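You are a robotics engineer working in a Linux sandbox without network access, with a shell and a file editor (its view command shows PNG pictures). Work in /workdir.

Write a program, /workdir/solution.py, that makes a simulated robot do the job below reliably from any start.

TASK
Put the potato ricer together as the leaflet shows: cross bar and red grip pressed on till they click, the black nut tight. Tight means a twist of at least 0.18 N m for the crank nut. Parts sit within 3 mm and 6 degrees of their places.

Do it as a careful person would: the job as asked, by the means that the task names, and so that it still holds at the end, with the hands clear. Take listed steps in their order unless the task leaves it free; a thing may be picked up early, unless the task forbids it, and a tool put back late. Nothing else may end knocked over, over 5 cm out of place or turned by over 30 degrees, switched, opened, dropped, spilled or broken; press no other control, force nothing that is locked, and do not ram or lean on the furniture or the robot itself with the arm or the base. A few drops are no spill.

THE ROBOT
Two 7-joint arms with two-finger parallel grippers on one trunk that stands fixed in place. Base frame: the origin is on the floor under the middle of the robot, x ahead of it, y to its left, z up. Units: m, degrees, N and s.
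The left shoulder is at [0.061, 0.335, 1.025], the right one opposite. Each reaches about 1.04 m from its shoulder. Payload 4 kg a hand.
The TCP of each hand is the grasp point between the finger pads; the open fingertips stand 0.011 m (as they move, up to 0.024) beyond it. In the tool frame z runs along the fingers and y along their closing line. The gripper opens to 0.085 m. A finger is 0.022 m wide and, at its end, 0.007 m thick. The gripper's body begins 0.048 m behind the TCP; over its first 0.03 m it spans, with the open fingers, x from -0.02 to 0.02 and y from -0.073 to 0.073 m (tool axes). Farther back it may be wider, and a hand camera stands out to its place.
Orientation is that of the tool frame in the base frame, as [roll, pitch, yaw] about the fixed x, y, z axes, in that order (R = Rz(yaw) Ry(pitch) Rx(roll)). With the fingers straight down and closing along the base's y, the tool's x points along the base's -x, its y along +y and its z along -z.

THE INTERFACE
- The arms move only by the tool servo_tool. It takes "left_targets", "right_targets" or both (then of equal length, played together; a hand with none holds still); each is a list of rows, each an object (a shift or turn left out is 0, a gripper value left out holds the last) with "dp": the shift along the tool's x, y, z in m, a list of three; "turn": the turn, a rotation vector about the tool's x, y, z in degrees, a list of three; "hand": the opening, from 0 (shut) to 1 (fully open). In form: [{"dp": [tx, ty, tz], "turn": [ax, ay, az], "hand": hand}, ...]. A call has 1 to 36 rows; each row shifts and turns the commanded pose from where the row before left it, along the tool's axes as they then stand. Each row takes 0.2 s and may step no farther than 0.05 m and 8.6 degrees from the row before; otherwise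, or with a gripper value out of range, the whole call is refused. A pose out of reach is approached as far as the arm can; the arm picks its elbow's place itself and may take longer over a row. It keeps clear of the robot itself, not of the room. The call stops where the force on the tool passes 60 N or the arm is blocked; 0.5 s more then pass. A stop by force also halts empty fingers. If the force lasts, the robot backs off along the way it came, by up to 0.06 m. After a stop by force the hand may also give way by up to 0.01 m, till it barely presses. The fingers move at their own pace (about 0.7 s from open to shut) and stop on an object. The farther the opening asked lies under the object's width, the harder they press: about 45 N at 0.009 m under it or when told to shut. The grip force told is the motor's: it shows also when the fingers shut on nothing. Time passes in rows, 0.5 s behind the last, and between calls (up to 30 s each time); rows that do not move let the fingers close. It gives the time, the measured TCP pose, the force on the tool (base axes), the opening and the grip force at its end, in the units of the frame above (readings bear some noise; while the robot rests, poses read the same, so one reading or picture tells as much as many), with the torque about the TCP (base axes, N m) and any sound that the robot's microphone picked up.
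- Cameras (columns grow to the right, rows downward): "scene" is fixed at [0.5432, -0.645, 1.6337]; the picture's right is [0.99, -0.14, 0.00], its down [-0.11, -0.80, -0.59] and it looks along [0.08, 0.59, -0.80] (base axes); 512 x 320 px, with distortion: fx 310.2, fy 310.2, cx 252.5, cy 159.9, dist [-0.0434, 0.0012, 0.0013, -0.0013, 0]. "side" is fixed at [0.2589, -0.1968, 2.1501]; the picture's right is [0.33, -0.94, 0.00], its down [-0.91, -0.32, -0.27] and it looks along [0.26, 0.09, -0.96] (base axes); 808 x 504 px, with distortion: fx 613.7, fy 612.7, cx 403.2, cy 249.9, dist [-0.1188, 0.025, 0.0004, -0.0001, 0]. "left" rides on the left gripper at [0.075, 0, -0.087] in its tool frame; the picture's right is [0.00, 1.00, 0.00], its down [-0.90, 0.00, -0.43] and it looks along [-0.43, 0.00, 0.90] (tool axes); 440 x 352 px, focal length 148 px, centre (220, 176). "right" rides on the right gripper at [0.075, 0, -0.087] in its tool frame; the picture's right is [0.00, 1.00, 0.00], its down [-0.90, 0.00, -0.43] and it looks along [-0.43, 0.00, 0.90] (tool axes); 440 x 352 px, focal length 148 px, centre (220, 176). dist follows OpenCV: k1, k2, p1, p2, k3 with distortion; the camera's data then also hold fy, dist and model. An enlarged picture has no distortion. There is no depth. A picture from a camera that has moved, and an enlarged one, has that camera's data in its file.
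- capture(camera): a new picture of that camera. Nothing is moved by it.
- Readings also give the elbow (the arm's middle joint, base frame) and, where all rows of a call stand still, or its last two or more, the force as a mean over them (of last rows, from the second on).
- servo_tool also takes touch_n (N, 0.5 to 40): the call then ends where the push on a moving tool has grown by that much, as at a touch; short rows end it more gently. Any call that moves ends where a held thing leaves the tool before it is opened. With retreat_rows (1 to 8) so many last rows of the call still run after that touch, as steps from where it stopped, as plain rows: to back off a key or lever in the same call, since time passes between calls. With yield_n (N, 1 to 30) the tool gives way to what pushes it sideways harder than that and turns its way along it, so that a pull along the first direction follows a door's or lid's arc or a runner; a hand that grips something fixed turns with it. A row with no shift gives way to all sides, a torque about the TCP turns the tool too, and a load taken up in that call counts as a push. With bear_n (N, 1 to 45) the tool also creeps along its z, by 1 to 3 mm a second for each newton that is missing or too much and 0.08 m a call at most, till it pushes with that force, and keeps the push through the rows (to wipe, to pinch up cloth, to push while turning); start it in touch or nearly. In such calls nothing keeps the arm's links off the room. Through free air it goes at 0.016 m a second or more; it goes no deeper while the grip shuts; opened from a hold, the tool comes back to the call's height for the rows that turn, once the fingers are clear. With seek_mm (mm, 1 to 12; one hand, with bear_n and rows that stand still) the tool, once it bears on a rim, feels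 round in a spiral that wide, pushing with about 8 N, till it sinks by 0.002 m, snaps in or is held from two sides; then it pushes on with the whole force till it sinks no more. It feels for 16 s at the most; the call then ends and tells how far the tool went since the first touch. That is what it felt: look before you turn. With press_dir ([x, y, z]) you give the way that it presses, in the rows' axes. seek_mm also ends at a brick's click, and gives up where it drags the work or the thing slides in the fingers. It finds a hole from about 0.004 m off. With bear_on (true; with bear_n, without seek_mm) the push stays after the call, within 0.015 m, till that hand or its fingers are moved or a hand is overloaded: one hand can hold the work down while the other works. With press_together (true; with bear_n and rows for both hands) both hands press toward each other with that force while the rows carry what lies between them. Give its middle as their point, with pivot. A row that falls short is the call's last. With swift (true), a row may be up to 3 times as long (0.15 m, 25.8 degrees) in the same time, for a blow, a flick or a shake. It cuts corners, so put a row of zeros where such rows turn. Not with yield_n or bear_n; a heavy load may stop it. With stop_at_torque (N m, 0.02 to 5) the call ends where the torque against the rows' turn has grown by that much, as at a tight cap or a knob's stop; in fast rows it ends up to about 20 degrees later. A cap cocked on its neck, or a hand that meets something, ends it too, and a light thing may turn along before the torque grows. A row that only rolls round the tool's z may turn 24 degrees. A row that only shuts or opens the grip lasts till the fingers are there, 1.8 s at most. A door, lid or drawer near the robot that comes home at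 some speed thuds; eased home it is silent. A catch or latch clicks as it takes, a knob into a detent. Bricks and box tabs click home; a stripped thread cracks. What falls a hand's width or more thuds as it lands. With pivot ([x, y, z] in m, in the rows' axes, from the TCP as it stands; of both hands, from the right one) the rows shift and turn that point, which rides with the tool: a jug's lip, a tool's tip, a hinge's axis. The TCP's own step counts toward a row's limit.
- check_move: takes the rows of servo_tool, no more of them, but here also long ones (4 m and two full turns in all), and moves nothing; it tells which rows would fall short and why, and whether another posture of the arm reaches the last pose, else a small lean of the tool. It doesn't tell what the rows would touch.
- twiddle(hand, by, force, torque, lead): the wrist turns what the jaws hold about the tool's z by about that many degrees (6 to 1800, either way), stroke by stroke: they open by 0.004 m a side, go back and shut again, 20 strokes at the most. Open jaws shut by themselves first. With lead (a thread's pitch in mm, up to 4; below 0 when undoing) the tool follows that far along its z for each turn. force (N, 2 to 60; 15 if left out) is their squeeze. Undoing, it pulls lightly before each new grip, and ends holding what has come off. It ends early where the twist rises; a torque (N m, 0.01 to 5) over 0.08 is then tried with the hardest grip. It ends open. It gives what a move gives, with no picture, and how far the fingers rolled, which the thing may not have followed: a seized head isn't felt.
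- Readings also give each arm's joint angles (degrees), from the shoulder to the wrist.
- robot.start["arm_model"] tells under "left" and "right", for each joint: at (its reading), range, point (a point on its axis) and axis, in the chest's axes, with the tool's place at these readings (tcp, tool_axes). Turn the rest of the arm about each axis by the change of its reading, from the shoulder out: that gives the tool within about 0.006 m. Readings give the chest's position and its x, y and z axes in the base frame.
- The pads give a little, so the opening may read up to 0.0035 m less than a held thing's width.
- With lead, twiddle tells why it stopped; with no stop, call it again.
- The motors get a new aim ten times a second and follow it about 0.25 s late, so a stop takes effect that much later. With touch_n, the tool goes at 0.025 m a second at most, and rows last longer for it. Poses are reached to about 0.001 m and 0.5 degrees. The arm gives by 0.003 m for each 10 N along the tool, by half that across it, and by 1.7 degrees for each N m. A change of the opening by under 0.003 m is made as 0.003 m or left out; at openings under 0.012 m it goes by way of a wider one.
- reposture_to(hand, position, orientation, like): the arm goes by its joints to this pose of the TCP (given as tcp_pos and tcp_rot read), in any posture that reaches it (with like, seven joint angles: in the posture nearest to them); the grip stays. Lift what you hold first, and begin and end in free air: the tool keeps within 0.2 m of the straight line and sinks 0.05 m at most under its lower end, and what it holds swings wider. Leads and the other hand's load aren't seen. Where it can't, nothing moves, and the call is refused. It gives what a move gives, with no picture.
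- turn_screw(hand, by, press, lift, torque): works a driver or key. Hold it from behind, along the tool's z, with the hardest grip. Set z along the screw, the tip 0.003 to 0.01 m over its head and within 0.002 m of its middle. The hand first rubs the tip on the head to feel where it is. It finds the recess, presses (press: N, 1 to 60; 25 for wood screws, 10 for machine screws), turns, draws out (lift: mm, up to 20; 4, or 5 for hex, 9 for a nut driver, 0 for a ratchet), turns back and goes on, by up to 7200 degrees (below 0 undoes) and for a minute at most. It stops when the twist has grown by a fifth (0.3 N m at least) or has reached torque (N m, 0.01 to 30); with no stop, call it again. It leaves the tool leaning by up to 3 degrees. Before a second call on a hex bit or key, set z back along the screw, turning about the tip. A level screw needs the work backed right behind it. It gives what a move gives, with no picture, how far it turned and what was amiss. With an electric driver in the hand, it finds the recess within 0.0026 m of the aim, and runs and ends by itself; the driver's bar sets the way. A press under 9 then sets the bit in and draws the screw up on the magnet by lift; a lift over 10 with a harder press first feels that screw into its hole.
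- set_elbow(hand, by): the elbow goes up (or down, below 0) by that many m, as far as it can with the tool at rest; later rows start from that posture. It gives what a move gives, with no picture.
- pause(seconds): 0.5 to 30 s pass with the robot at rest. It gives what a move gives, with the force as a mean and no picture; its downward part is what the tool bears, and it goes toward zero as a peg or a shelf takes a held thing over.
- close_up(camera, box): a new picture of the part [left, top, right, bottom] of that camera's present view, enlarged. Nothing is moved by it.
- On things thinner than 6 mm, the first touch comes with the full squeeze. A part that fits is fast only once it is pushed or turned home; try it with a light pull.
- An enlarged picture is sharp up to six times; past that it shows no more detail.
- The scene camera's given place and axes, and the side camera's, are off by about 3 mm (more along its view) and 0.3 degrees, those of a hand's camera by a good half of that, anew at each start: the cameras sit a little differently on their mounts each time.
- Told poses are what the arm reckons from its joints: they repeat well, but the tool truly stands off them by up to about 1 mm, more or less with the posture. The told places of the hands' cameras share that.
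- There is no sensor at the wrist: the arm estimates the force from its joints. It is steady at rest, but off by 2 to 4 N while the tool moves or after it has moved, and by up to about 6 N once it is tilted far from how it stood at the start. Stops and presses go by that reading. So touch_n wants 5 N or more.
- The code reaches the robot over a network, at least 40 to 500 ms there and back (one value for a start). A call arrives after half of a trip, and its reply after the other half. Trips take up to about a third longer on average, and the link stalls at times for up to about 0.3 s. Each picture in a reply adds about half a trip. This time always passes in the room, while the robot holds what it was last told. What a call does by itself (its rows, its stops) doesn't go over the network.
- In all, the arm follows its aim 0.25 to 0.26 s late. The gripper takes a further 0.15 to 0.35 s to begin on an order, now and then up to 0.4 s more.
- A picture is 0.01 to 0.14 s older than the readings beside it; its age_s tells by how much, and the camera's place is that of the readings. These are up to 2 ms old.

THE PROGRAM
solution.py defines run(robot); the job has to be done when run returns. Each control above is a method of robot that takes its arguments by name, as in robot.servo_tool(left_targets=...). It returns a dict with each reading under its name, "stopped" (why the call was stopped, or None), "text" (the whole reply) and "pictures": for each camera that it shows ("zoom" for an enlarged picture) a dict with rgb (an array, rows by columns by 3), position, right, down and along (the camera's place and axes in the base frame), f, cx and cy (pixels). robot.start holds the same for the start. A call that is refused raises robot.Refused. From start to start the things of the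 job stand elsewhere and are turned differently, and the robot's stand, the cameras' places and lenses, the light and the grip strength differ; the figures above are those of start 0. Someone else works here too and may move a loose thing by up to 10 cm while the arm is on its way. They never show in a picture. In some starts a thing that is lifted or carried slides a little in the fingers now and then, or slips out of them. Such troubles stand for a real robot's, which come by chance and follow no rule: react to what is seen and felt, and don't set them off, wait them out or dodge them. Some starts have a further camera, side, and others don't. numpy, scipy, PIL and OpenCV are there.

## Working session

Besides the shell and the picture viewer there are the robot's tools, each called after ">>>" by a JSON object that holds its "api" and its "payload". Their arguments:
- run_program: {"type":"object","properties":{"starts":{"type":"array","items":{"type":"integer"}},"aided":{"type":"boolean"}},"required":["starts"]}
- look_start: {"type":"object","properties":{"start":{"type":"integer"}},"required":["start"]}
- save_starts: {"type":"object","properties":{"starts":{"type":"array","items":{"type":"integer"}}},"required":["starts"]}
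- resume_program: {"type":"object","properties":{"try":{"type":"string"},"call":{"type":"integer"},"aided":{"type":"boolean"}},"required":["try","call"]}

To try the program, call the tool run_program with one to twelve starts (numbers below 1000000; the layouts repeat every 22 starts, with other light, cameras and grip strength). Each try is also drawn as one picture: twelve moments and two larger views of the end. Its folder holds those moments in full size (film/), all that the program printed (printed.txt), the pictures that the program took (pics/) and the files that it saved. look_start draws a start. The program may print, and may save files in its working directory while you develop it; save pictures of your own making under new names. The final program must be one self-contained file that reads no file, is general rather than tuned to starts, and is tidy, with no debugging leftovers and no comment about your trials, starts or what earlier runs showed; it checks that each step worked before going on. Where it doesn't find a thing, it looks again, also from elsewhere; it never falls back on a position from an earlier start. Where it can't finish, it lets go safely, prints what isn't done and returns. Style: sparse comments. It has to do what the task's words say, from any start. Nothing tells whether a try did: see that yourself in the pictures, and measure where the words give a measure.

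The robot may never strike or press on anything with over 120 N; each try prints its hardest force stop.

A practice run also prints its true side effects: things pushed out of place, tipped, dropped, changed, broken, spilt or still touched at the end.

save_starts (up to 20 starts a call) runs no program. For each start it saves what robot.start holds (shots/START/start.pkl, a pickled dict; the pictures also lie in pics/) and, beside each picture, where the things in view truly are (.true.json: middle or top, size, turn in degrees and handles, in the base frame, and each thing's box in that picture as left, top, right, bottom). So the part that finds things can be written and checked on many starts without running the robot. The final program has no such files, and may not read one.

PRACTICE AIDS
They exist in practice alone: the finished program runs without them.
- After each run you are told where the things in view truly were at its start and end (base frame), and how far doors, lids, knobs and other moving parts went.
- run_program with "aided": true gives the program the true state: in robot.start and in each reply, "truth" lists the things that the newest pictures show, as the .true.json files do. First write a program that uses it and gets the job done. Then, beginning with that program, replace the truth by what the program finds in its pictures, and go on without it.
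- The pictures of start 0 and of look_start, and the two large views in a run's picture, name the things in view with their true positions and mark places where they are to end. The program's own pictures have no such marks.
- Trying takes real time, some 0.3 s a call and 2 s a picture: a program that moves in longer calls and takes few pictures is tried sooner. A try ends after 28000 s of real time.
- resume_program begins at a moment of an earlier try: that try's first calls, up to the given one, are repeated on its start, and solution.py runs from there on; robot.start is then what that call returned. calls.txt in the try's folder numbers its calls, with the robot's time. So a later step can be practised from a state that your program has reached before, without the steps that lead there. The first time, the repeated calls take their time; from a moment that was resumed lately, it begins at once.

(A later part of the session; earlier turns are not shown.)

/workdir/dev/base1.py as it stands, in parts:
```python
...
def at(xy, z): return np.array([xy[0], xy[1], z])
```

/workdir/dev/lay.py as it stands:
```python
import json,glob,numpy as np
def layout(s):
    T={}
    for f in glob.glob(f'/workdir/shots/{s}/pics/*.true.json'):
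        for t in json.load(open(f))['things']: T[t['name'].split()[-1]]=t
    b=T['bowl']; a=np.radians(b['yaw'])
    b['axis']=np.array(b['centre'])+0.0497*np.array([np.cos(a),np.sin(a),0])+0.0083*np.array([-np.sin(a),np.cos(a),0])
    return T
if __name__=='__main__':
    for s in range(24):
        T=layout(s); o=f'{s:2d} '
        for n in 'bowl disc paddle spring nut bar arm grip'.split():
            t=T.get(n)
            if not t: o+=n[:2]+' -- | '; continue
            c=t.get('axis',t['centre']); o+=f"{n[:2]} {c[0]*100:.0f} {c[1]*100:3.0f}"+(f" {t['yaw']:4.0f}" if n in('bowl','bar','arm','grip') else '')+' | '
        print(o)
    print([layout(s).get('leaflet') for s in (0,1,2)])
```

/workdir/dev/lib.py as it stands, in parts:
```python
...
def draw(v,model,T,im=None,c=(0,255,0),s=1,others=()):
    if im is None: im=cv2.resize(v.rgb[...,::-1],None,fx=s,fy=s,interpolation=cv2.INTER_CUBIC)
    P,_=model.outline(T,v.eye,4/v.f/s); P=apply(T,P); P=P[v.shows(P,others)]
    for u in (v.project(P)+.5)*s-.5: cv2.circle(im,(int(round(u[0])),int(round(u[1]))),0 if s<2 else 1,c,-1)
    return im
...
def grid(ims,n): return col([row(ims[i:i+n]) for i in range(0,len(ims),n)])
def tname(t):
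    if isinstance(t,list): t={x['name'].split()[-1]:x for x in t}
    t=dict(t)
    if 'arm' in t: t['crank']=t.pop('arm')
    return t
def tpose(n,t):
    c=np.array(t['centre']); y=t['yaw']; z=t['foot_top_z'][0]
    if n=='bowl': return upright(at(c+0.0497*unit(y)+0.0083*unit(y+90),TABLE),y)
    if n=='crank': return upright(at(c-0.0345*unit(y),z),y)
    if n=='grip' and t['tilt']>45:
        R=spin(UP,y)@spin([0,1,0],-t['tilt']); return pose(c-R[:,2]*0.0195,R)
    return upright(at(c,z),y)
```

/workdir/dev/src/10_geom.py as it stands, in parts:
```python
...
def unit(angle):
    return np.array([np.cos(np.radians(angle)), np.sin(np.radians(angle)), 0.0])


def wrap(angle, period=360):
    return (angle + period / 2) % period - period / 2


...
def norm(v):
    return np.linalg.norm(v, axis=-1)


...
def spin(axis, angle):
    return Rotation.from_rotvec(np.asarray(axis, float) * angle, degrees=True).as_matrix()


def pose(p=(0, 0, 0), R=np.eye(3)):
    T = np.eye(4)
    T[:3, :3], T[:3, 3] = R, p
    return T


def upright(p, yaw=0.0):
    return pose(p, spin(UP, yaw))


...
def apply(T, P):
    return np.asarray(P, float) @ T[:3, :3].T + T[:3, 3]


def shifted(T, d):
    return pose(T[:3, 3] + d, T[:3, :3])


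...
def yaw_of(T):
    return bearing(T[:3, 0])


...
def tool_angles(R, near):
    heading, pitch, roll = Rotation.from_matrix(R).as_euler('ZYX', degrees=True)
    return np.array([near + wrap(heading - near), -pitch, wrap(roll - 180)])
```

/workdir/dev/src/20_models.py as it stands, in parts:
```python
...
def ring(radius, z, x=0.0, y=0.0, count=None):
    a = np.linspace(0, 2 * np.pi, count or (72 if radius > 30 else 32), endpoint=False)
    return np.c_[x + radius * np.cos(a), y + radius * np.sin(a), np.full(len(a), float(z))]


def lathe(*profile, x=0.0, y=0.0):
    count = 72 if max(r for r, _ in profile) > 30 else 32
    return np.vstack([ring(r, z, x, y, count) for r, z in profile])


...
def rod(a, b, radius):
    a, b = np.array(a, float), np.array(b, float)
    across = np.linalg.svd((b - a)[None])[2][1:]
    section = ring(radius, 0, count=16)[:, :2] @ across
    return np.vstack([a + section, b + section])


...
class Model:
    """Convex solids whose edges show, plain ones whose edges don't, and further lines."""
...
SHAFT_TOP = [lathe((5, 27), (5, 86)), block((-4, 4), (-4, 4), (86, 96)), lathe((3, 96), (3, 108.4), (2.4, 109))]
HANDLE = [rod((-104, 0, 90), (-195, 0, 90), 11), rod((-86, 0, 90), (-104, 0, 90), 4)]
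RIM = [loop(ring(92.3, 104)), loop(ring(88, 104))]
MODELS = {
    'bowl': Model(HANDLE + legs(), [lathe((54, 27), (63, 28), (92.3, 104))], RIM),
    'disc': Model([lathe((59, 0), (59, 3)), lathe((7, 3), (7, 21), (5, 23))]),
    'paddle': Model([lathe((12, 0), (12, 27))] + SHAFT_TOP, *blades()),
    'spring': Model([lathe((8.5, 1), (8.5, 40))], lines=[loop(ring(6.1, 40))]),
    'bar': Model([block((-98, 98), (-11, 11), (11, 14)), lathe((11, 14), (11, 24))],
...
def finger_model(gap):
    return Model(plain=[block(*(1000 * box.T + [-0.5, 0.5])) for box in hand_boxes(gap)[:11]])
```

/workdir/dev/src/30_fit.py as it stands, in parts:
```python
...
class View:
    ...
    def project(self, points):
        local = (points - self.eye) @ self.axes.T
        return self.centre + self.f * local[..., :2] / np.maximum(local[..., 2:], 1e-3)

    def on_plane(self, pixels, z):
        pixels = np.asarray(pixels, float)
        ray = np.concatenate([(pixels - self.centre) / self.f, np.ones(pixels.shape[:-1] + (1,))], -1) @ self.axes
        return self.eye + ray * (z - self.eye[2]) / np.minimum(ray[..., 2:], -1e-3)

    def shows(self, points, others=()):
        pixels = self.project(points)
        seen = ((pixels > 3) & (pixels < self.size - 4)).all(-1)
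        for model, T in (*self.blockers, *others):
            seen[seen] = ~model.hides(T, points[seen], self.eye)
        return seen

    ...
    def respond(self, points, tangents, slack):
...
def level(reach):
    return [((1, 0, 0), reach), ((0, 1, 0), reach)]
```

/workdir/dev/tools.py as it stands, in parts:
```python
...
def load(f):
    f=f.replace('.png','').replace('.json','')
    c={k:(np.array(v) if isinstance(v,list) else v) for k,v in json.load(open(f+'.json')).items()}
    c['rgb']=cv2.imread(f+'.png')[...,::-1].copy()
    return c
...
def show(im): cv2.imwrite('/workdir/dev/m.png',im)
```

View /workdir/dev/m.png

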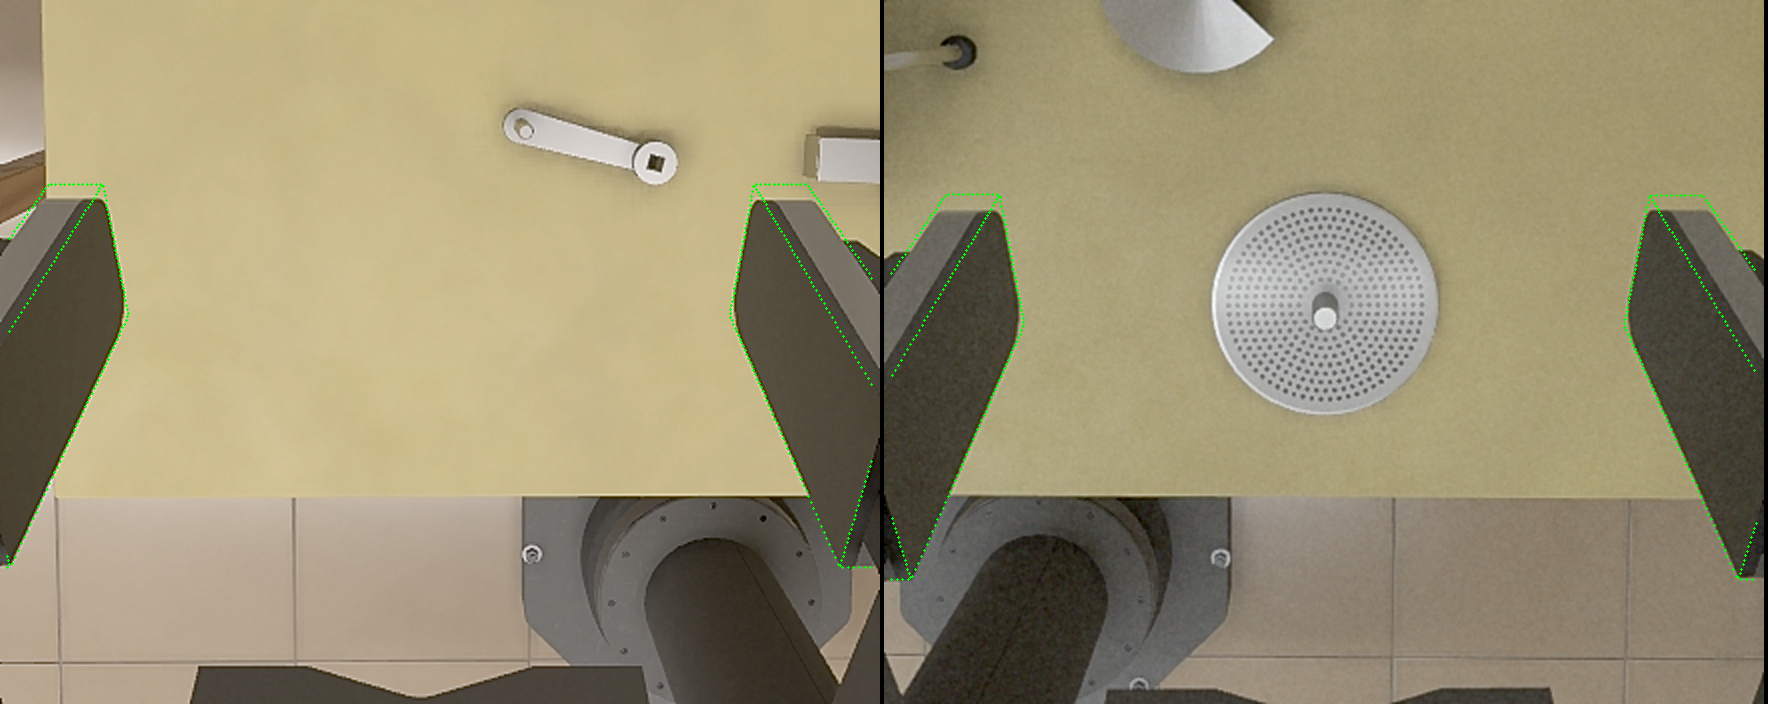

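```bash
cd /workdir/dev; cat > t2.py <<'E'
from lib import *
logs=[(d,e) for d in sorted(glob.glob('/workdir/runs/01[89]_*')) for e in pickle.load(open(d+'/log.pkl','rb')) if e['tag']=='open']
def pads(gap,r=4,rub=1.3,th=7,L=37.5,X=11,tip=11):
    g=gap*500; a=np.radians([0,22.5,45,67.5,90])
    half=[(X,tip-L)]+[(X-r+r*np.cos(t),tip-r+r*np.sin(t)) for t in a]
    prof=half+[(-x,z) for x,z in half[::-1]]
    return Model([[(x,s*y,z) for x,z in prof for y in (g,g+th)] for s in (-1,1)],lines=[[(x,s*(g+rub),z) for x,z in half[:4]] for s in(-1,1)])
views=[View(e['cam']) for d,e in logs]
def go(idx,**k):
    out=[]
    for i in idx:
        e=logs[i][1]; T=pose(e['p'],e['R']); F=Fit([views[i]],pads(e['gap'],**k),T,[(a,.007) for a in e['R'].T],stiffness=0.005)
        out.append(np.r_[e['R'].T@(T[:3,3]-F.T[:3,3])*1000,F.score])
    return np.array(out)
if __name__=='__main__':
    P=dict(r=4,rub=1.3,th=7,L=37.5,X=11)
    for it in range(2):
      for k,vals in dict(r=[3,3.5,4,4.5,5,6],rub=[1,1.2,1.4,1.6],th=[6.4,6.7,7,7.3,7.6],L=[36.5,37,37.5,38],X=[10.8,11,11.2]).items():
        s=[go(range(8,18),**{**P,k:v})[:,3].mean() for v in vals]; P[k]=vals[int(np.argmax(s))]; print(k,np.round(s,3),P[k])
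    o=go(range(len(logs)),**P); print(o.mean(0),o.std(0)); print(np.c_[o[:8],o[[8,9,26,27,22,23,24,25]]].round(2))
E
python t2.py
```

```text
r [0.489 0.502 0.521 0.542 0.558 0.554] 5
rub [0.489 0.538 0.571 0.579] 1.6
th [0.604 0.605 0.579 0.558 0.555] 6.7
L [0.569 0.603 0.605 0.577] 37.5
X [0.62  0.605 0.548] 10.8
r [0.563 0.586 0.606 0.619 0.62  0.593] 5
rub [0.507 0.55  0.597 0.62 ] 1.6
th [0.608 0.62  0.599 0.575 0.566] 6.7
L [0.573 0.609 0.62  0.598] 37.5
X [0.62  0.605 0.548] 10.8
[-0.7762 -0.0539  0.7308  0.6271] [1.2372 1.1456 2.2183 0.0373]
[[-2.02  1.26  2.68  0.64 -3.15  0.92  2.58  0.67]
 [-0.09  0.62  2.79  0.52 -0.14  0.12  2.62  0.56]
 [-0.59  2.19  2.19  0.64 -0.95  0.27  5.98  0.69]
 [ 0.53  0.8  -0.98  0.57  0.43 -0.24 -1.75  0.62]
 [-0.85 -1.34 -0.55  0.61 -1.47 -1.97  0.03  0.64]
 [-0.14 -0.99 -0.58  0.61  0.41 -1.74 -0.2   0.61]
 [-1.21  0.03  3.77  0.6  -1.46 -0.35  3.41  0.62]
 [ 0.54 -1.17 -2.28  0.61  0.81 -1.5  -1.69  0.64]]
```

```bash
cd /workdir/dev; cat > t3.py <<'E'
from t2 import *
for d,e in logs[:14]:
    c=e['cam']; A=np.array([c['right'],c['down'],c['along']])@e['R']
    print(d[-10:],e['arm'],(e['R'].T@(np.array(c['position'])-e['p'])*1000).round(2),A[2].round(4),A[0].round(4),c['f'])
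for s in (0,1,5):
    S=pickle.load(open(f'/workdir/shots/{s}/start.pkl','rb'))
    for n in('left','right'):
        c=S['pictures'][n]; R=Rotation.from_euler('xyz',S[n+'_tcp_rot'],degrees=True).as_matrix()
        print(s,n,(R.T@(np.array(c['position'])-S[n+'_tcp_pos'])*1000).round(2),(np.array(c['along'])@R).round(4),c['f'],c['position'],S[n+'_tcp_rot'])
print(S.keys())
E
python t3.py; head -20 ../runs/019_start0/calls.txt | cut -c1-200
```

```text
018_start0 left [ 76.1    0.28 -87.6 ] [-0.4313 -0.0004  0.9022] [0.0002 1.     0.0006] 434.8
018_start0 right [ 75.49  -0.78 -87.37] [-0.4301 -0.0001  0.9027] [0.0014 1.     0.0008] 434.8
18_start16 left [ 76.31  -0.88 -88.14] [-0.4317 -0.0006  0.902 ] [0.0011 1.     0.0012] 434.8
18_start16 right [ 74.84  -0.69 -86.5 ] [-0.4316 -0.0014  0.9021] [0.001 1.    0.002] 434.8
018_start6 left [ 75.35   1.42 -87.23] [-0.4312 -0.0015  0.9023] [-0.0006  1.      0.0014] 434.8
018_start6 right [ 75.2    0.2  -86.46] [-0.4299 -0.0009  0.9028] [-0.     1.     0.001] 434.8
018_start7 left [ 74.25  -1.61 -87.74] [-0.4299  0.0002  0.9029] [-0.0009  1.     -0.0007] 434.8
018_start7 right [ 74.65  -0.83 -86.93] [-0.4294  0.0009  0.9031] [ 0.     1.    -0.001] 434.8
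019_start0 left [ 77.12   0.49 -87.55] [-0.4302  0.0005  0.9028] [ 0.0009  1.     -0.0001] 434.8
019_start0 right [ 75.49  -0.43 -87.24] [-0.4297  0.0016  0.9029] [ 0.0015  1.     -0.0011] 434.8
019_start1 left [ 75.6   -1.42 -88.36] [-0.4299 -0.0009  0.9028] [0.0005 1.     0.0013] 434.8
019_start1 right [ 74.78  -0.48 -87.06] [-0.43    0.0019  0.9028] [ 0.0027  1.     -0.0009] 434.8
19_start10 left [ 72.95   0.01 -88.73] [-0.4298 -0.0034  0.9028] [-0.0031  1.      0.0023] 434.8
19_start10 right [ 74.03   0.65 -87.65] [-0.4302 -0.0012  0.9027] [-0.0001  1.      0.0012] 434.8
0 left [ 73.7  -0.3 -87.9] [-0.4292  0.      0.9032] 148.2 [0.3664 0.1333 1.2042] [-180.0, 0.0, -180.0]
0 right [ 74.35  -0.33 -87.03] [-0.4301  0.0005  0.9028] 148.2 [ 0.3306 -0.219   1.2006] [-180.0, 0.1, 179.9]
1 left [ 75.    1.8 -88.1] [-0.4308  0.0007  0.9025] 148.2 [0.3541 0.1676 1.181 ] [-180.0, 0.0, 180.0]
1 right [ 74.8   0.6 -86.9] [-0.431   0.0002  0.9023] 148.2 [ 0.3548 -0.1631  1.1828] [-180.0, 0.0, -180.0]
5 left [ 73.65   1.5  -87.57] [-0.4321  0.0016  0.9018] 148.2 [0.3651 0.1393 1.2173] [-180.0, -0.1, 180.0]
5 right [ 74.4   0.5 -86.7] [-0.4319  0.001   0.902 ] 148.2 [ 0.3578 -0.1555  1.2155] [-180.0, 0.0, 180.0]
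dict_keys(['stopped', 'text', 'time_s', 'left_tcp_pos', 'left_tcp_rot', 'left_wrist_force', 'left_ft_torque', 'left_finger_gap', 'left_gripper_force', 'left_joint angles', 'left_elbow', 'right_tcp_pos', 'right_tcp_rot', 'right_wrist_force', 'right_ft_torque', 'right_finger_gap', 'right_gripper_force', 'right_joint angles', 'right_elbow', 'chest position', 'chest axes', 'pictures', 'arm_model'])
1 5.3 s servo_tool
2 5.4 s close_up
3 5.6 s close_up
4 7.8 s servo_tool
5 7.9 s close_up
6 8.1 s close_up
7 13.4 s servo_tool
8 13.5 s close_up
9 13.7 s close_up
10 15.9 s servo_tool
11 16.0 s close_up
12 16.2 s close_up
```

```bash
cd /workdir/dev; cat > t3.py <<'E'
from lib import *
for d in ('018_start0','019_start0','018_start7'):
  for e in pickle.load(open(f'/workdir/runs/{d}/log.pkl','rb')):
    if e['arm']!='left': continue
    c=e['cam']; A=np.array([c['right'],c['down'],c['along']])@e['R']
    rel=e['R'].T@(np.array(c['position'])-e['p'])*1000-[75,0,-87]
    print(d,e['tag'],rel.round(2),(e['R']@rel).round(2),A[2].round(4),e['p'],tool_angles(e['R'],0).round(1),c.get('age_s'))
E
python t3.py
```

```text
018_start0 survey [ 1.2   0.96 -1.05] [ 1.04 -0.96  1.21] [-0.4299 -0.0021  0.9028] [0.6    0.2706 1.05  ] [ 0.   8.  -0.3] 0.017
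018_start0 survey [ 1.2   0.96 -1.05] [ 1.04 -0.96  1.21] [-0.43   -0.0021  0.9027] [0.6    0.2706 1.05  ] [ 0.   8.  -0.3] 0.03
018_start0 open [ 1.1   0.28 -0.6 ] [ 1.1  -0.29  0.6 ] [-0.4313 -0.0004  0.9022] [0.6    0.36   0.9002] [-0.2 -0.   0.1] 0.023
018_start0 mid [ 1.1   0.48 -0.5 ] [ 1.1  -0.49  0.5 ] [-0.4312 -0.001   0.9022] [0.6    0.36   0.9002] [-0.2 -0.   0.1] 0.026
018_start0 rim [ 1.57 -0.53 -0.75] [ 1.32 -0.16  1.24] [-0.4305  0.0009  0.9025] [ 0.6991 -0.0636  0.9299] [-30.1  19.8   0.1] 0.032
018_start0 rim [-0.15 -1.63 -0.07] [ 1.48 -0.69  0.07] [-0.4302  0.0025  0.9028] [ 0.6381 -0.0287  0.9308] [-120.2    0.1    0.1] 0.024
018_start0 rim [ 0.87  1.64 -0.7 ] [ 1.86 -0.06  0.7 ] [-0.4304 -0.0012  0.9027] [ 0.6383 -0.029   0.9305] [60.2 -0.  -0.1] 0.034
018_start0 rim [-1.36  0.18  0.07] [ 1.22 -0.5   0.4 ] [-0.4295  0.      0.9031] [ 0.6989 -0.0642  0.9307] [150.1 -20.    0.1] 0.041
019_start0 open [ 2.12  0.49 -0.55] [ 1.76 -0.49  1.31] [-0.4302  0.0005  0.9028] [0.6996 0.35   1.0799] [-0.1 21.9 -0.3] 0.019
019_start0 far [ 2.05  0.59 -0.37] [ 1.76 -0.59  1.11] [-0.4304 -0.      0.9027] [0.6996 0.35   1.0799] [-0.1 21.9 -0.3] 0.022
019_start0 side [ 1.92  0.59 -0.31] [ 1.66 -0.59  1.01] [-0.431   0.0001  0.9023] [0.5504 0.3501 1.0799] [-0.1 21.9 -0.3] 0.023
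019_start0 centre [ 1.88  0.59 -0.22] [ 1.66 -0.59  0.91] [-0.431   0.0001  0.9023] [0.5504 0.3501 1.0799] [-0.1 21.9 -0.3] 0.026
018_start7 survey [-0.74 -1.18 -0.92] [-0.86  1.18  0.81] [-0.4285 -0.0012  0.9036] [0.6002 0.2696 1.0506] [ 0.2  8.  -0.2] 0.027
018_start7 survey [-0.74 -1.28 -0.92] [-0.86  1.28  0.81] [-0.4285 -0.0011  0.9036] [0.6002 0.2696 1.0506] [ 0.2  8.  -0.2] 0.03
018_start7 open [-0.75 -1.61 -0.74] [-0.75  1.61  0.73] [-0.4299  0.0002  0.9029] [0.6008 0.3607 0.8996] [ 0.1 -0.1 -0.3] 0.053
018_start7 mid [-0.75 -1.31 -0.94] [-0.75  1.31  0.93] [-0.4293 -0.0004  0.9032] [0.6008 0.3607 0.8996] [ 0.1 -0.1 -0.3] 0.046
018_start7 rim [-1.   -0.38 -1.82] [-1.16  1.1   1.38] [-0.4262  0.0027  0.9046] [0.6253 0.022  0.9288] [-30.   19.6   0.2] 0.047
018_start7 rim [-0.74  1.97 -0.5 ] [-1.33  1.63  0.5 ] [-0.429  -0.0027  0.9032] [0.5651 0.0568 0.9289] [-120.    -0.    -0.1] 0.051
018_start7 rim [ 0.89 -1.31 -1.03] [-0.69  1.43  1.03] [-0.4303  0.001   0.9027] [0.565  0.0573 0.9296] [60.1 -0.1  0.1] 0.024
018_start7 rim [ 1.26  0.45 -1.29] [-1.19  1.2   0.77] [-0.4312 -0.0017  0.9022] [0.6262 0.0222 0.9303] [150.  -20.1   0.1] 0.044
```

```bash
cd /workdir/dev; cat > t3.py <<'E'
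from t2 import *
CAM=np.array([.075,0,-.087]); AX=np.array([[0,1,0],[-.9032,0,-.4292],[-.4292,0,.9032]])
def tool_of(c):
    R=np.array([c['right'],c['down'],c['along']]).T@AX; u,_,vt=np.linalg.svd(R); R=u@vt
    return pose(np.array(c['position'])-R@CAM,R)
RIMM=Model(lines=RIM,plain=[lathe((1,0),(1,1))])
for d in sorted(glob.glob('/workdir/runs/018_*')):
  for e in pickle.load(open(d+'/log.pkl','rb')):
    T=tool_of(e['cam'])
    if e['tag']=='open':
        F=Fit([View(e['cam'])],pads(e['gap'],r=4.8,rub=1.7,th=6.7,X=10.8),T,[(a,.007) for a in e['R'].T],stiffness=0.005)
        off=T[:3,:3].T@(T[:3,3]-F.T[:3,3]); print(d[-7:],e['arm'],'off',(off*1000).round(2))
    if e['tag']=='rim':
        B=tpose('bowl',tname(e['truth'])['bowl'])
        v=View(e['cam'],T[:3,:3]@off,[(finger_model(.085),T)])
        F=Fit([v],RIMM,B,level(.005)+[(UP,.004)],stiffness=0.005)
        err=(F.T[:3,3]-B[:3,3])*1000
        print('   err cam',err.round(1),' in tool',(T[:3,:3].T@err).round(1),'err tcp',(err+(e['p']-T[:3,3])*1000).round(1),round(F.score,2))
E
python t3.py
```

```text
_start0 left off [-1.02  1.5   1.89]
   err cam [ 0.6  0.8 -0.3]  in tool [ 0.  -1.   0.3] err tcp [-0.5  0.9 -1.6] 0.67
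   err cam [ 2.5  0.4 -0.3]  in tool [-1.6 -2.   0.3] err tcp [ 1.2  0.9 -0.4] 0.66
   err cam [ 1.1 -1.1 -0.6]  in tool [-0.4  1.5  0.6] err tcp [-0.5 -1.1 -1.4] 0.64
   err cam [ 2.3 -0.5 -0.2]  in tool [-2.1  0.7  1. ] err tcp [ 1.1 -0.1 -0.7] 0.61
_start0 right off [ 0.36 -0.1   2.29]
   err cam [-0.1 -0.3 -0.8]  in tool [-0.4  0.2  0.7] err tcp [-0.5  0.3 -0.9] 0.57
   err cam [ 1.5 -1.4 -1.4]  in tool [-1.9  0.6  1.4] err tcp [ 1.9 -1.2 -1. ] 0.58
   err cam [1.7 0.5 0. ]  in tool [ 0.4 -1.7 -0. ] err tcp [ 1.   0.5 -0.1] 0.59
   err cam [ 2.1 -0.4 -0.2]  in tool [-1.5 -1.5  0.8] err tcp [ 1.6 -0.5 -0.4] 0.55
start16 left off [0.58 1.32 0.93]
   err cam [ 0.3  1.  -0.6]  in tool [-0.4 -1.1  0.5] err tcp [-0.7 -0.1 -1.7] 0.66
   err cam [ 1.6  0.9 -0.7]  in tool [-1.5 -0.9  0.7] err tcp [ 0.3 -0.2 -1.5] 0.65
   err cam [ 0.6 -0.2 -0.6]  in tool [0.1 0.7 0.6] err tcp [-0.5 -1.4 -1.6] 0.63
   err cam [ 1.9  0.2 -0.5]  in tool [-1.3  1.2  1. ] err tcp [ 0.4 -0.7 -1.3] 0.59
start16 right off [ 0.25  0.03 -0.76]
   err cam [ 0.3  0.9 -0.5]  in tool [ 0.5 -0.7  0.7] err tcp [ 0.3 -0.1 -0.5] 0.56
   err cam [ 1.4  0.6 -1. ]  in tool [-0.2  1.5  1. ] err tcp [ 1.2 -0.1 -0.3] 0.62
   err cam [ 1.   1.5 -0.1]  in tool [-0.8 -1.6  0.1] err tcp [ 0.6  1.1 -0.1] 0.59
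   err cam [ 1.9  0.9 -0.3]  in tool [-1.9 -0.1  1. ] err tcp [ 1.4  0.5 -0.2] 0.59
_start6 left off [-0.62 -0.09 -0.93]
   err cam [ 0.5 -1.  -1.3]  in tool [0.5 0.7 1.5] err tcp [ 0.7  1.1 -1.7] 0.63
   err cam [ 2.2 -1.2 -0. ]  in tool [-0.  -2.5  0.1] err tcp [ 1.4  0.2 -1.6] 0.63
   err cam [ 0.5 -1.7 -1.5]  in tool [-1.2  1.3  1.5] err tcp [ 0.2 -0.2 -2.1] 0.62
   err cam [ 1.1 -2.1 -0.5]  in tool [-1.7 -1.2  1.2] err tcp [ 1.  -0.1 -1.5] 0.6
_start6 right off [ 0.07 -0.89 -0.05]
   err cam [ 0.1 -1.1 -1.6]  in tool [-1.   1.   1.4] err tcp [-0.3 -0.2 -1.5] 0.62
   err cam [ 1.5 -0.8 -0.9]  in tool [-1.5  0.9  0.9] err tcp [ 1.3 -0.5 -1.3] 0.64
   err cam [ 0.4  0.4 -1.2]  in tool [-0.1 -0.5  1.2] err tcp [-0.   1.2 -1.4] 0.64
   err cam [ 1.3 -0.  -1.1]  in tool [-0.7 -0.7  1.4] err tcp [ 1.1  0.7 -1.5] 0.61
_start7 left off [-1.98 -1.63  2.99]
   err cam [-0.7 -0.3  0.8]  in tool [-0.2  0.6 -0.9] err tcp [ 0.2 -1.  -0.5] 0.65
   err cam [0.9 0.8 0.9]  in tool [-1.2 -0.4 -0.9] err tcp [ 2.  -0.6  0.4] 0.63
   err cam [ 0.3 -1.2  1.4]  in tool [-0.9  0.9 -1.4] err tcp [ 1.  -2.5  0.3] 0.61
   err cam [ 0.9 -0.2  1.3]  in tool [-1.3  0.2 -0.9] err tcp [ 2.1 -1.1  0.3] 0.6
_start7 right off [ 0.23 -1.92 -2.19]
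   err cam [-0.8 -0.4 -0.9]  in tool [-1.1 -0.1  0.5] err tcp [ 0.3 -1.3 -1.2] 0.61
   err cam [ 0.4 -0.6 -1.1]  in tool [-0.7  0.   1.1] err tcp [ 1.2 -1.  -0.8] 0.64
   err cam [-0.1  0.6 -1.1]  in tool [-0.6 -0.3  1.1] err tcp [ 0.5 -0.  -1.3] 0.63
   err cam [ 0.6 -0.3 -0.9]  in tool [-0.  -0.6  1. ] err tcp [ 1.2 -0.6 -0.9] 0.61
```

```bash
cd /workdir/dev; cat > t4.py <<'E'
from lib import *
ims=[]
for s in (0,2,4,6,8,9):
  for e in pickle.load(open(f'/workdir/runs/019_start{s}/log.pkl','rb')):
    if e['tag']!='side': continue
    rgb=e['cam']['rgb']; r,g,b=cv2.split(np.log(cv2.GaussianBlur(rgb.astype(np.float32),(0,0),.6)+8))
    y=(r+g)/2-b; red=r-g; y0=np.median(y[100:300,120:320]); r0=np.median(red[100:300,120:320])
    o=np.dstack([np.clip(1-y/y0,0,1),np.clip(1-y/y0,0,1),np.clip(np.maximum(1-y/y0,(red-r0)*1.5),0,1)])
    print(s,e['arm'],round(y0,2),round(r0,2),end=' | ')
    ims.append((o*255).astype(np.uint8))
show(grid(ims,4))
E
python t4.py
```

```text
0 left 0.54 0.13 | 0 right 0.51 0.1 | 2 left 0.57 0.1 | 2 right 0.6 0.12 | 4 left 0.56 0.12 | 4 right 0.61 0.17 | 6 left 0.53 0.08 | 6 right 0.6 0.14 | 8 left 0.59 0.14 | 8 right 0.58 0.14 | 9 left 0.44 -0.01 | 9 right 0.57 0.09 | 
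```

View /workdir/dev/m.png

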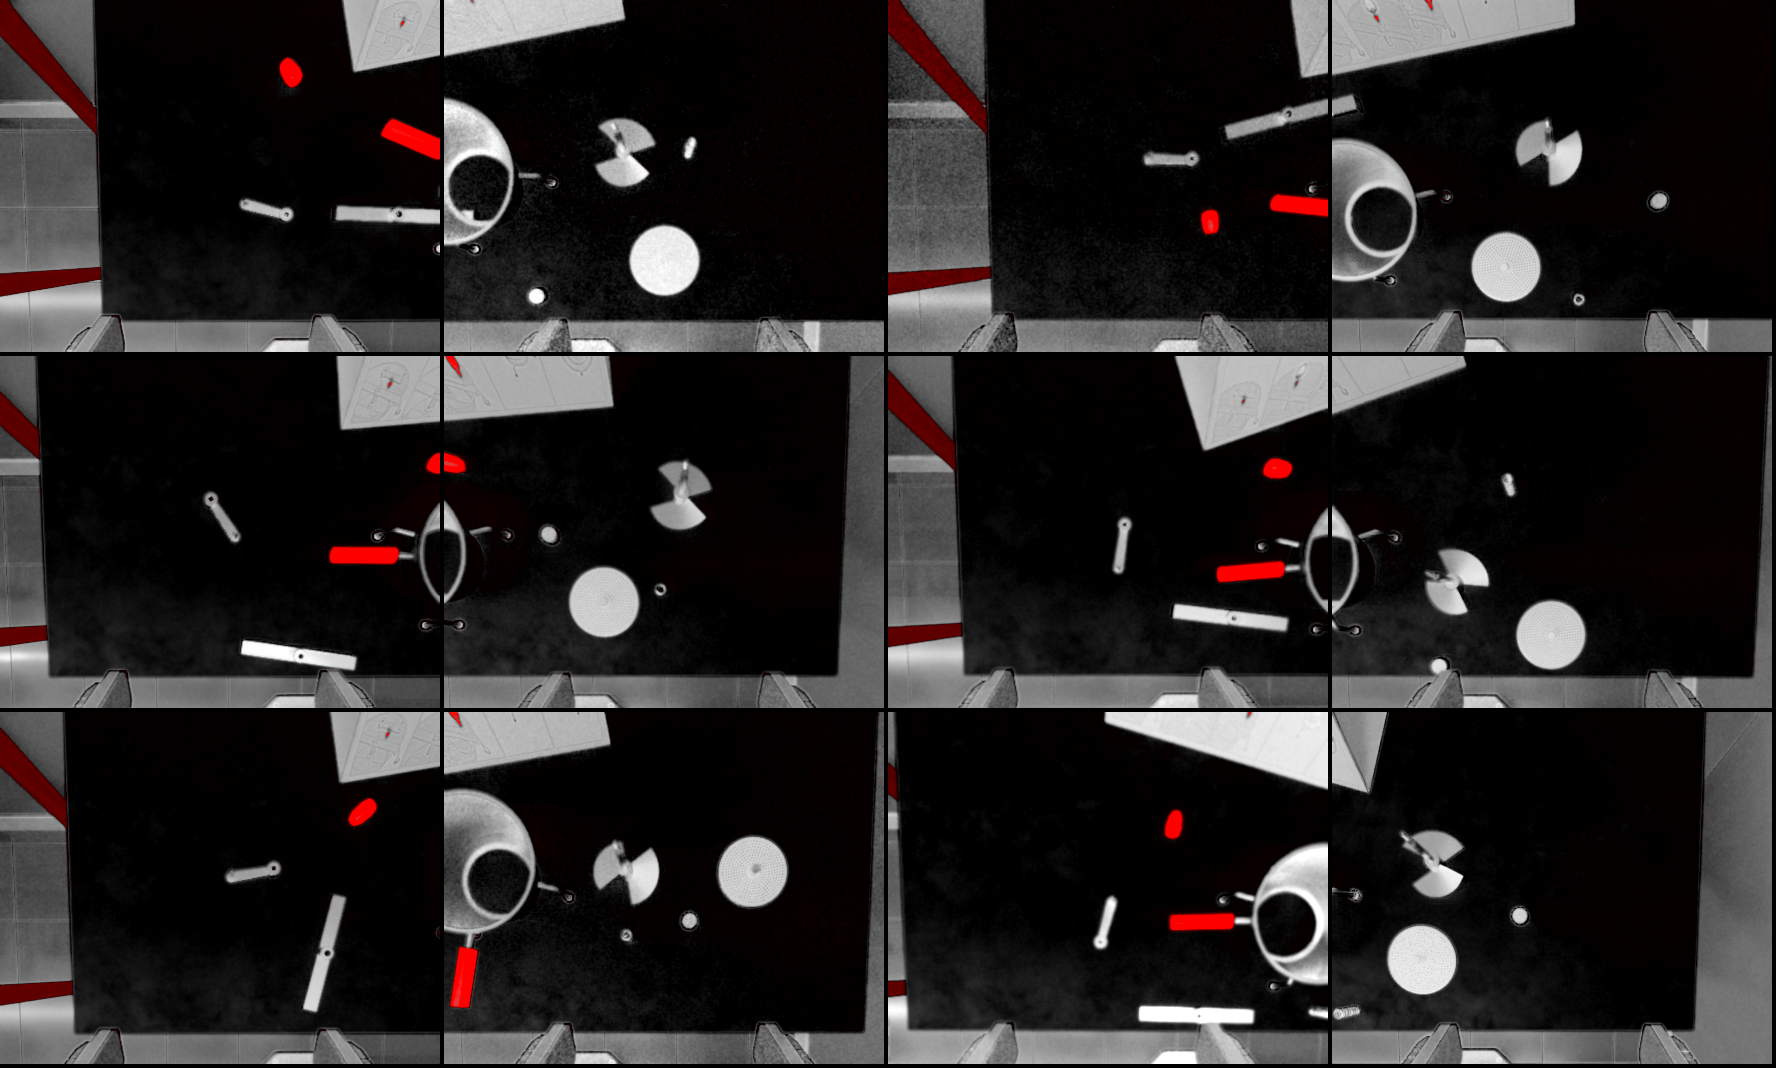

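```bash
cd /workdir/dev
python - <<'E'
import re
p='/workdir/dev/src/20_models.py'; s=open(p).read()
s=s.replace("HANDLE = [rod((-104, 0, 90), (-195, 0, 90), 11), rod((-86, 0, 90), (-104, 0, 90), 4)]","HANDLE = [rod((-104, 0, 80), (-195, 0, 80), 11), rod((-84, 0, 80), (-104, 0, 80), 4)]")
s+='''
def pad_model(gap):
    g, corner = gap * 500 - 0.4, np.radians([0, 22.5, 45, 67.5, 90])
    half = [(10.8, -26.5)] + [(6 + 4.8 * np.cos(a), 6.2 + 4.8 * np.sin(a)) for a in corner]
    profile = half + [(-x, z) for x, z in half]
    return Model([[(x, s * y, z) for x, z in profile for y in (g, g + 6.7)] for s in (-1, 1)],
                 lines=[[(x, s * (g + 1.7), z) for x, z in half[:4]] for s in (-1, 1)])


def resting(name, R):
    """The pose of a part that lies in the attitude R with its middle over the origin."""
    model = MODELS[name]
    return pose(at(-R @ model.middle, TABLE - (model.corners @ R[2]).min()), R)


def tipped(angle):
    return spin((0, 1, 0), -angle)


STANDING = np.eye(3)
# For each way that a part can lie: its attitude, and the yaws that look different.
RESTS = {
    'disc': [(STANDING, [0])],
    'paddle': [(STANDING, range(0, 180, 15))],
    'bar': [(STANDING, range(0, 180, 6))],
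    'crank': [(STANDING, range(0, 360, 10))],
    'grip': [(tipped(83), range(0, 360, 20)), (STANDING, [0])],
    'nut': [(STANDING, [0])],
    'spring': [(STANDING, [0])],
}
COLOURS = {'grip': 'red', 'nut': 'black'}

'''
open(p,'w').write(s)
E
cat > src/35_survey.py <<'E'

# ---------------------------------------------------------------- finding things on the table

def silhouette(view, model, T, grow=0):
    mask = np.zeros(view.size[::-1], np.uint8)
    for solid in model.solids:
        corners = apply(T, solid.corners)
        if ((corners - view.eye) @ view.axes[2]).max() > 0:
            pixels = np.clip(view.project(corners), -4000, 4000).astype(np.float32)
            cv2.fillConvexPoly(mask, np.round(cv2.convexHull(pixels) * 16).astype(np.int32), 1, shift=4)
    return cv2.dilate(mask, np.ones((2 * grow + 1,) * 2)) if grow else mask


def colour_maps(view):
    """Soft masks of what differs in colour from the table top, and a mask of the top itself."""
    r, g, b = cv2.split(np.log(cv2.GaussianBlur(view.rgb.astype(np.float32), (0, 0), 0.6) + 8))
    yellow, redness = (r + g) / 2 - b, r - g
    likely = (yellow > 0.3) & (redness < 0.4 * yellow)
    if likely.mean() < 0.02:
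        likely[:] = True
    yellow, redness, light = yellow / np.median(yellow[likely]), redness - np.median(redness[likely]), g - np.median(g[likely])
    red = np.clip((redness - 0.35) / 0.2, 0, 1)
    grey = np.clip((0.8 - yellow) / 0.25, 0, 1) * (1 - red)
    dark = np.clip((-0.55 - light) / 0.25, 0, 1)
    return {'red': red, 'black': np.maximum(grey, np.clip((-0.9 - light) / 0.2, 0, 1) * (1 - red)) * dark,
            'metal': grey * (1 - 0.6 * dark), 'any': np.maximum(red, grey), 'top': (yellow > 0.8) & (np.abs(redness) < 0.12)}


class Survey:
    """What a set of wide views shows. Each thing found is struck out of the views."""

    def __init__(self, views):
        self.views, self.maps, self.open, self.spots = views, [colour_maps(v) for v in views], [], []
        top = []
        for view, maps in zip(views, self.maps):
            v, u = np.mgrid[:view.size[1], :view.size[0]]
            self.spots.append(view.on_plane(np.dstack([u, v]), TABLE)[..., :2])
            count, labels, stats, _ = cv2.connectedComponentsWithStats(cv2.erode(maps['top'].astype(np.uint8), np.ones((3, 3))))
            if count > 1:
                top.append(self.spots[-1][labels == 1 + stats[1:, cv2.CC_STAT_AREA].argmax()][::3])
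        corners = cv2.convexHull(np.vstack(top).astype(np.float32))
        self.table = ConvexHull(cv2.approxPolyDP(corners, 0.003, True)[:, 0]).equations
        for view, spots in zip(views, self.spots):
            free = self.inside(spots) > 0.001
            for model, T in view.blockers:
                free &= silhouette(view, model, T, 2) == 0
            self.open.append(free.astype(np.float32))

    def inside(self, points):
        """How far points lie within the outline of the table."""
        return -(points[..., :2] @ self.table[:, :2].T + self.table[:, 2]).max(-1)

    def strike(self, model, T, grow=3):
        for view, free in zip(self.views, self.open):
            free[silhouette(view, model, T, grow) > 0] = 0

    def bowl(self):
        circle = np.vstack([ring(r, 104, count=24) for r in (88, 92.3)]) / 1000
        tangents = np.cross(UP, circle) / 0.09
        places = np.array([(x, y, TABLE) for x in np.arange(0.45, 1.05, 0.006) for y in np.arange(-0.5, 0.5, 0.006)])
        rates = sum(v.respond(places[:, None] + circle, np.broadcast_to(tangents, (len(places), 48, 3)), 4).mean(1) for v in self.views)
        fits = []
        for _ in range(3):
            place = places[rates.argmax()]
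            rates[norm(places - place) < 0.03] = 0
            fits.append(Fit(self.views, RIM_MODEL, pose(place), level(0.01)))
        best = max(fits, key=lambda f: f.score)
        grasp = np.linspace((-0.110, 0, 0.08), (-0.19, 0, 0.08), 12)
        yaws = np.arange(0, 360, 2.0)
        points = np.array([apply(upright(best.T[:3, 3], yaw), grasp) for yaw in yaws])
        red = sum(cv2.remap(cv2.GaussianBlur(m['red'], (0, 0), 4), *v.project(points).astype(np.float32).transpose(2, 0, 1), cv2.INTER_LINEAR).mean(1)
                  for v, m in zip(self.views, self.maps))
        if best.score < 0.25 or red.max() < 0.3:
            return None
        return Fit(self.views, MODELS['bowl'], upright(best.T[:3, 3], yaws[red.argmax()]), level(0.003), [(UP, 3)], pivot=best.T[:3, 3]).T

    def leaflet(self):
        """The leaning board as a wedge behind the longest straight edge of any large patch."""
        border = []
        for maps, free, spots in zip(self.maps, self.open, self.spots):
            patch = cv2.morphologyEx(((maps['any'] > 0.5) * free).astype(np.uint8), cv2.MORPH_OPEN, np.ones((5, 5)))
            count, labels, stats, _ = cv2.connectedComponentsWithStats(patch)
            beside = cv2.dilate(maps['top'].astype(np.uint8), np.ones((5, 5))) > 0
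            for k in range(1, count):
                blob = spots[labels == k]
                if cv2.contourArea(cv2.convexHull(blob.astype(np.float32))) > 0.016 and np.ptp(blob, axis=0).max() > 0.16:
                    border.append(spots[(labels == k) & beside & (self.inside(spots) > 0.02)])
        border = np.vstack(border) if border else np.zeros((0, 2))
        if len(border) < 50:
            return None
        best = (0,)
        for yaw in np.arange(-60, 60.0):
            depth = border @ unit(yaw)[:2]
            counts, steps = np.histogram(depth, np.arange(depth.min() - 0.004, depth.max() + 0.008, 0.004))
            counts = counts[1:] + counts[:-1]
            best = max(best, (counts.max(), yaw, steps[counts.argmax() + 1]))
        _, yaw, front = best
        along = border[np.abs(border @ unit(yaw)[:2] - front) < 0.005] @ unit(yaw + 90)[:2]
        ends = 1000 * np.percentile(along, [0.5, 99.5]) + [-5, 5]
        wedge = Model(plain=[[(x, y, z) for x, z in ((-3, 0), (178, 272), (250, 0)) for y in ends]])
        return wedge, upright(at(front * unit(yaw), TABLE), yaw)

    def match(self, name, T):
        """Share of the part's outline that is filled and free around, and the most that a view shows of it."""
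        gain = area = most = 0.0
        for view, maps, free in zip(self.views, self.maps, self.open):
            body = silhouette(view, MODELS[name], T)
            if not body.any():
                continue
            rim = cv2.dilate(body, np.ones((7, 7))) - cv2.dilate(body, np.ones((3, 3)))
            shown = (body * free).sum()
            gain += (body * free * maps[COLOURS.get(name, 'metal')]).sum() - (rim * free * maps['any']).sum()
            area += shown
            most = max(most, shown / body.sum() * view.shows(apply(T, MODELS[name].corners)).mean())
        return gain / max(area, 1), most

    def part(self, name, not_at=()):
        model, found = MODELS[name], []
        for view, maps, free in zip(self.views, self.maps, self.open):
            own, other = maps[COLOURS.get(name, 'metal')] * free, maps['any'] * free
            count, labels, stats, centres = cv2.connectedComponentsWithStats(cv2.dilate((own > 0.5).astype(np.uint8), np.ones((3, 3))))
            for k in range(1, count):
                for R, yaws in RESTS[name]:
                    rest = resting(name, R)
                    spot = view.on_plane(centres[k], apply(rest, model.middle)[2])
                    poses = [upright(at(spot, 0), yaw) @ rest for yaw in yaws]
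                    if 0.3 < stats[k, cv2.CC_STAT_AREA] / max(silhouette(view, model, poses[0]).sum(), 1) < 60:
                        found.append(max((self._slide(view, model, T, own, other, free, stats[k]) for T in poses), key=lambda f: f[0]))
        rated = []
        for _, T, view in sorted(found, key=lambda f: -f[0])[:6]:
            if all(norm(apply(T, model.middle) - p) > 0.015 for p in not_at):
                T = Fit([view], model, T, level(0.003), [(UP, 6)]).T
                quality, shown = self.match(name, T)
                rated.append((quality * min(1, shown / 0.5), T))
        return max(rated, key=lambda r: r[0], default=(0, None))

    @staticmethod
    def _slide(view, model, T, own, other, free, box):
        """Slides the outline of a part in the pose T over a patch."""
        middle = apply(T, model.middle)
        half = int(np.abs(view.project(apply(T, model.corners)) - view.project(middle)).max()) + 5
        centre = np.round(view.project(middle))
        body = cv2.getRectSubPix(np.pad(silhouette(view, model, T), 1), (2 * half + 1,) * 2, tuple(centre + 1), patchType=cv2.CV_32F)
        rim = cv2.dilate(body, np.ones((7, 7))) - cv2.dilate(body, np.ones((3, 3)))
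        pad = half + half // 2
        window = np.s_[box[1]:box[1] + box[3] + 2 * pad, box[0]:box[0] + box[2] + 2 * pad]
        filled, around = (np.pad(m, pad)[window] for m in (own - 0.35 * free, other))
        gain = cv2.matchTemplate(filled, body, cv2.TM_CCORR) - cv2.matchTemplate(around, rim, cv2.TM_CCORR)
        _, best, _, place = cv2.minMaxLoc(gain)
        pixel = view.project(middle) + np.array(place) + box[:2] - pad + half - centre
        return best / max(body.sum(), 1), shifted(T, view.on_plane(pixel, middle[2]) - middle), view

E
sed -i "s/^MODELS = {/RIM_MODEL = Model(plain=[lathe((1, 0), (1, 1))], lines=RIM)\nMODELS = {/" src/20_models.py
cat > t5.py <<'E'
from lib import *
ims=[]; L=[int(a) for a in sys.argv[1:]] or range(11)
for s in L:
    log=pickle.load(open(f'/workdir/runs/019_start{s}/log.pkl','rb')); views=[]; T=tname(layout(s)); t0=time.time()
    for e in log:
        H=pose(e['p'],e['R'])
        if e['tag']=='open':
            F=Fit([View(e['cam'])],pad_model(e['gap']),H,[(a,.007) for a in e['R'].T],stiffness=0.005); off=H[:3,3]-F.T[:3,3]
        if e['tag'] in('side','centre'): views.append(View(e['cam'],off,[(finger_model(e['gap']),H)]))
    S=Survey(views); B=S.bowl(); o=f"{s} bowl {((B-tpose('bowl',T['bowl']))[:2,3]*1000).round()} {wrap(yaw_of(B)-T['bowl']['yaw']):.0f}"
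    S.strike(MODELS['bowl'],B); Lf=S.leaflet(); S.strike(*Lf); found=[(MODELS['bowl'],B),Lf]
    for n in RESTS:
        q,P=S.part(n)
        if P is None: o+=f' | {n} NONE'; continue
        S.strike(MODELS[n],P); found.append((MODELS[n],P)); Q=tpose(n,T[n])
        o+=f" | {n[:2]} {q:.2f} {norm(apply(P,MODELS[n].middle)-apply(Q,MODELS[n].middle))*1000:.0f}"+(f" {wrap(yaw_of(P)-yaw_of(Q),180 if n in('bar','paddle') else 360):.0f}d" if n in('bar','paddle','crank','grip') else '')
    print(o,round(time.time()-t0,1))
    if len(ims)<8:
      for v,f in zip(views,S.open):
        im=v.rgb[...,::-1].copy(); im[f==0]=im[f==0]*0.7+[60,0,0]
        for m,P in found[2:]+found[:1]: draw(v,m,P,im)
        ims.append(im)
show(grid(ims,4))
E
python t5.py
```

```text
0 bowl [-0.  1.] 1 | di 0.99 2 | pa 0.95 1 -0d | ba 0.87 5 -0d | cr 0.79 3 0d | gr 0.81 6 -6d | nu 0.44 4 | sp 0.80 2 3.3
1 bowl [1. 2.] -0 | di 0.97 1 | pa 0.95 1 -0d | ba 0.96 1 0d | cr 0.82 2 0d | gr 0.84 2 3d | nu 0.72 1 | sp 0.65 2 2.4
2 bowl [0. 0.] 0 | di 0.99 2 | pa 0.93 1 -0d | ba 0.80 1 0d | cr 0.75 1 -0d | gr 0.82 2 -2d | nu 0.73 1 | sp 0.54 1 2.8
3 bowl [-1.  1.] 0 | di 0.98 0 | pa 0.93 1 1d | ba 0.95 2 1d | cr 0.82 2 1d | gr 0.87 2 -6d | nu 0.74 2 | sp 0.64 1 2.7
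4 bowl [ 1. -2.] 0 | di 0.98 2 | pa 0.92 2 1d | ba 0.92 1 -0d | cr 0.81 1 -1d | gr 0.86 1 1d | nu 0.69 1 | sp 0.49 2 2.6
5 bowl [-1.  1.] 1 | di 0.99 2 | pa 0.94 1 1d | ba 0.91 2 -0d | cr 0.87 3 -1d | gr 0.76 2 0d | nu 0.72 1 | sp 0.71 2 2.8
6 bowl [0. 0.] 0 | di 0.98 2 | pa 0.87 1 1d | ba 0.93 3 0d | cr 0.89 2 -0d | gr 0.82 4 3d | nu 0.39 7 | sp 0.70 1 2.9
7 bowl [-1. -3.] -0 | di 0.98 1 | pa 0.86 1 -0d | ba 0.96 1 0d | cr 0.76 1 -0d | gr 0.86 2 -3d | nu 0.73 5 | sp 0.72 1 3.1
8 bowl [-3.  1.] -0 | di 0.94 4 | pa 0.93 4 1d | ba 0.88 3 0d | cr 0.73 3 -0d | gr 0.86 5 -175d | nu 0.73 3 | sp 0.51 3 2.8
9 bowl [-0.  0.] 0 | di 0.97 1 | pa 0.89 0 0d | ba 0.91 0 -0d | cr 0.94 2 -1d | gr 0.84 3 -3d | nu 0.77 2 | sp 0.82 1 3.2
10 bowl [1. 0.] -0 | di 0.98 3 | pa 0.86 2 1d | ba 0.90 1 0d | cr 0.86 1 -0d | gr 0.81 2 -175d | nu 0.64 4 | sp 0.63 2 3.3
```

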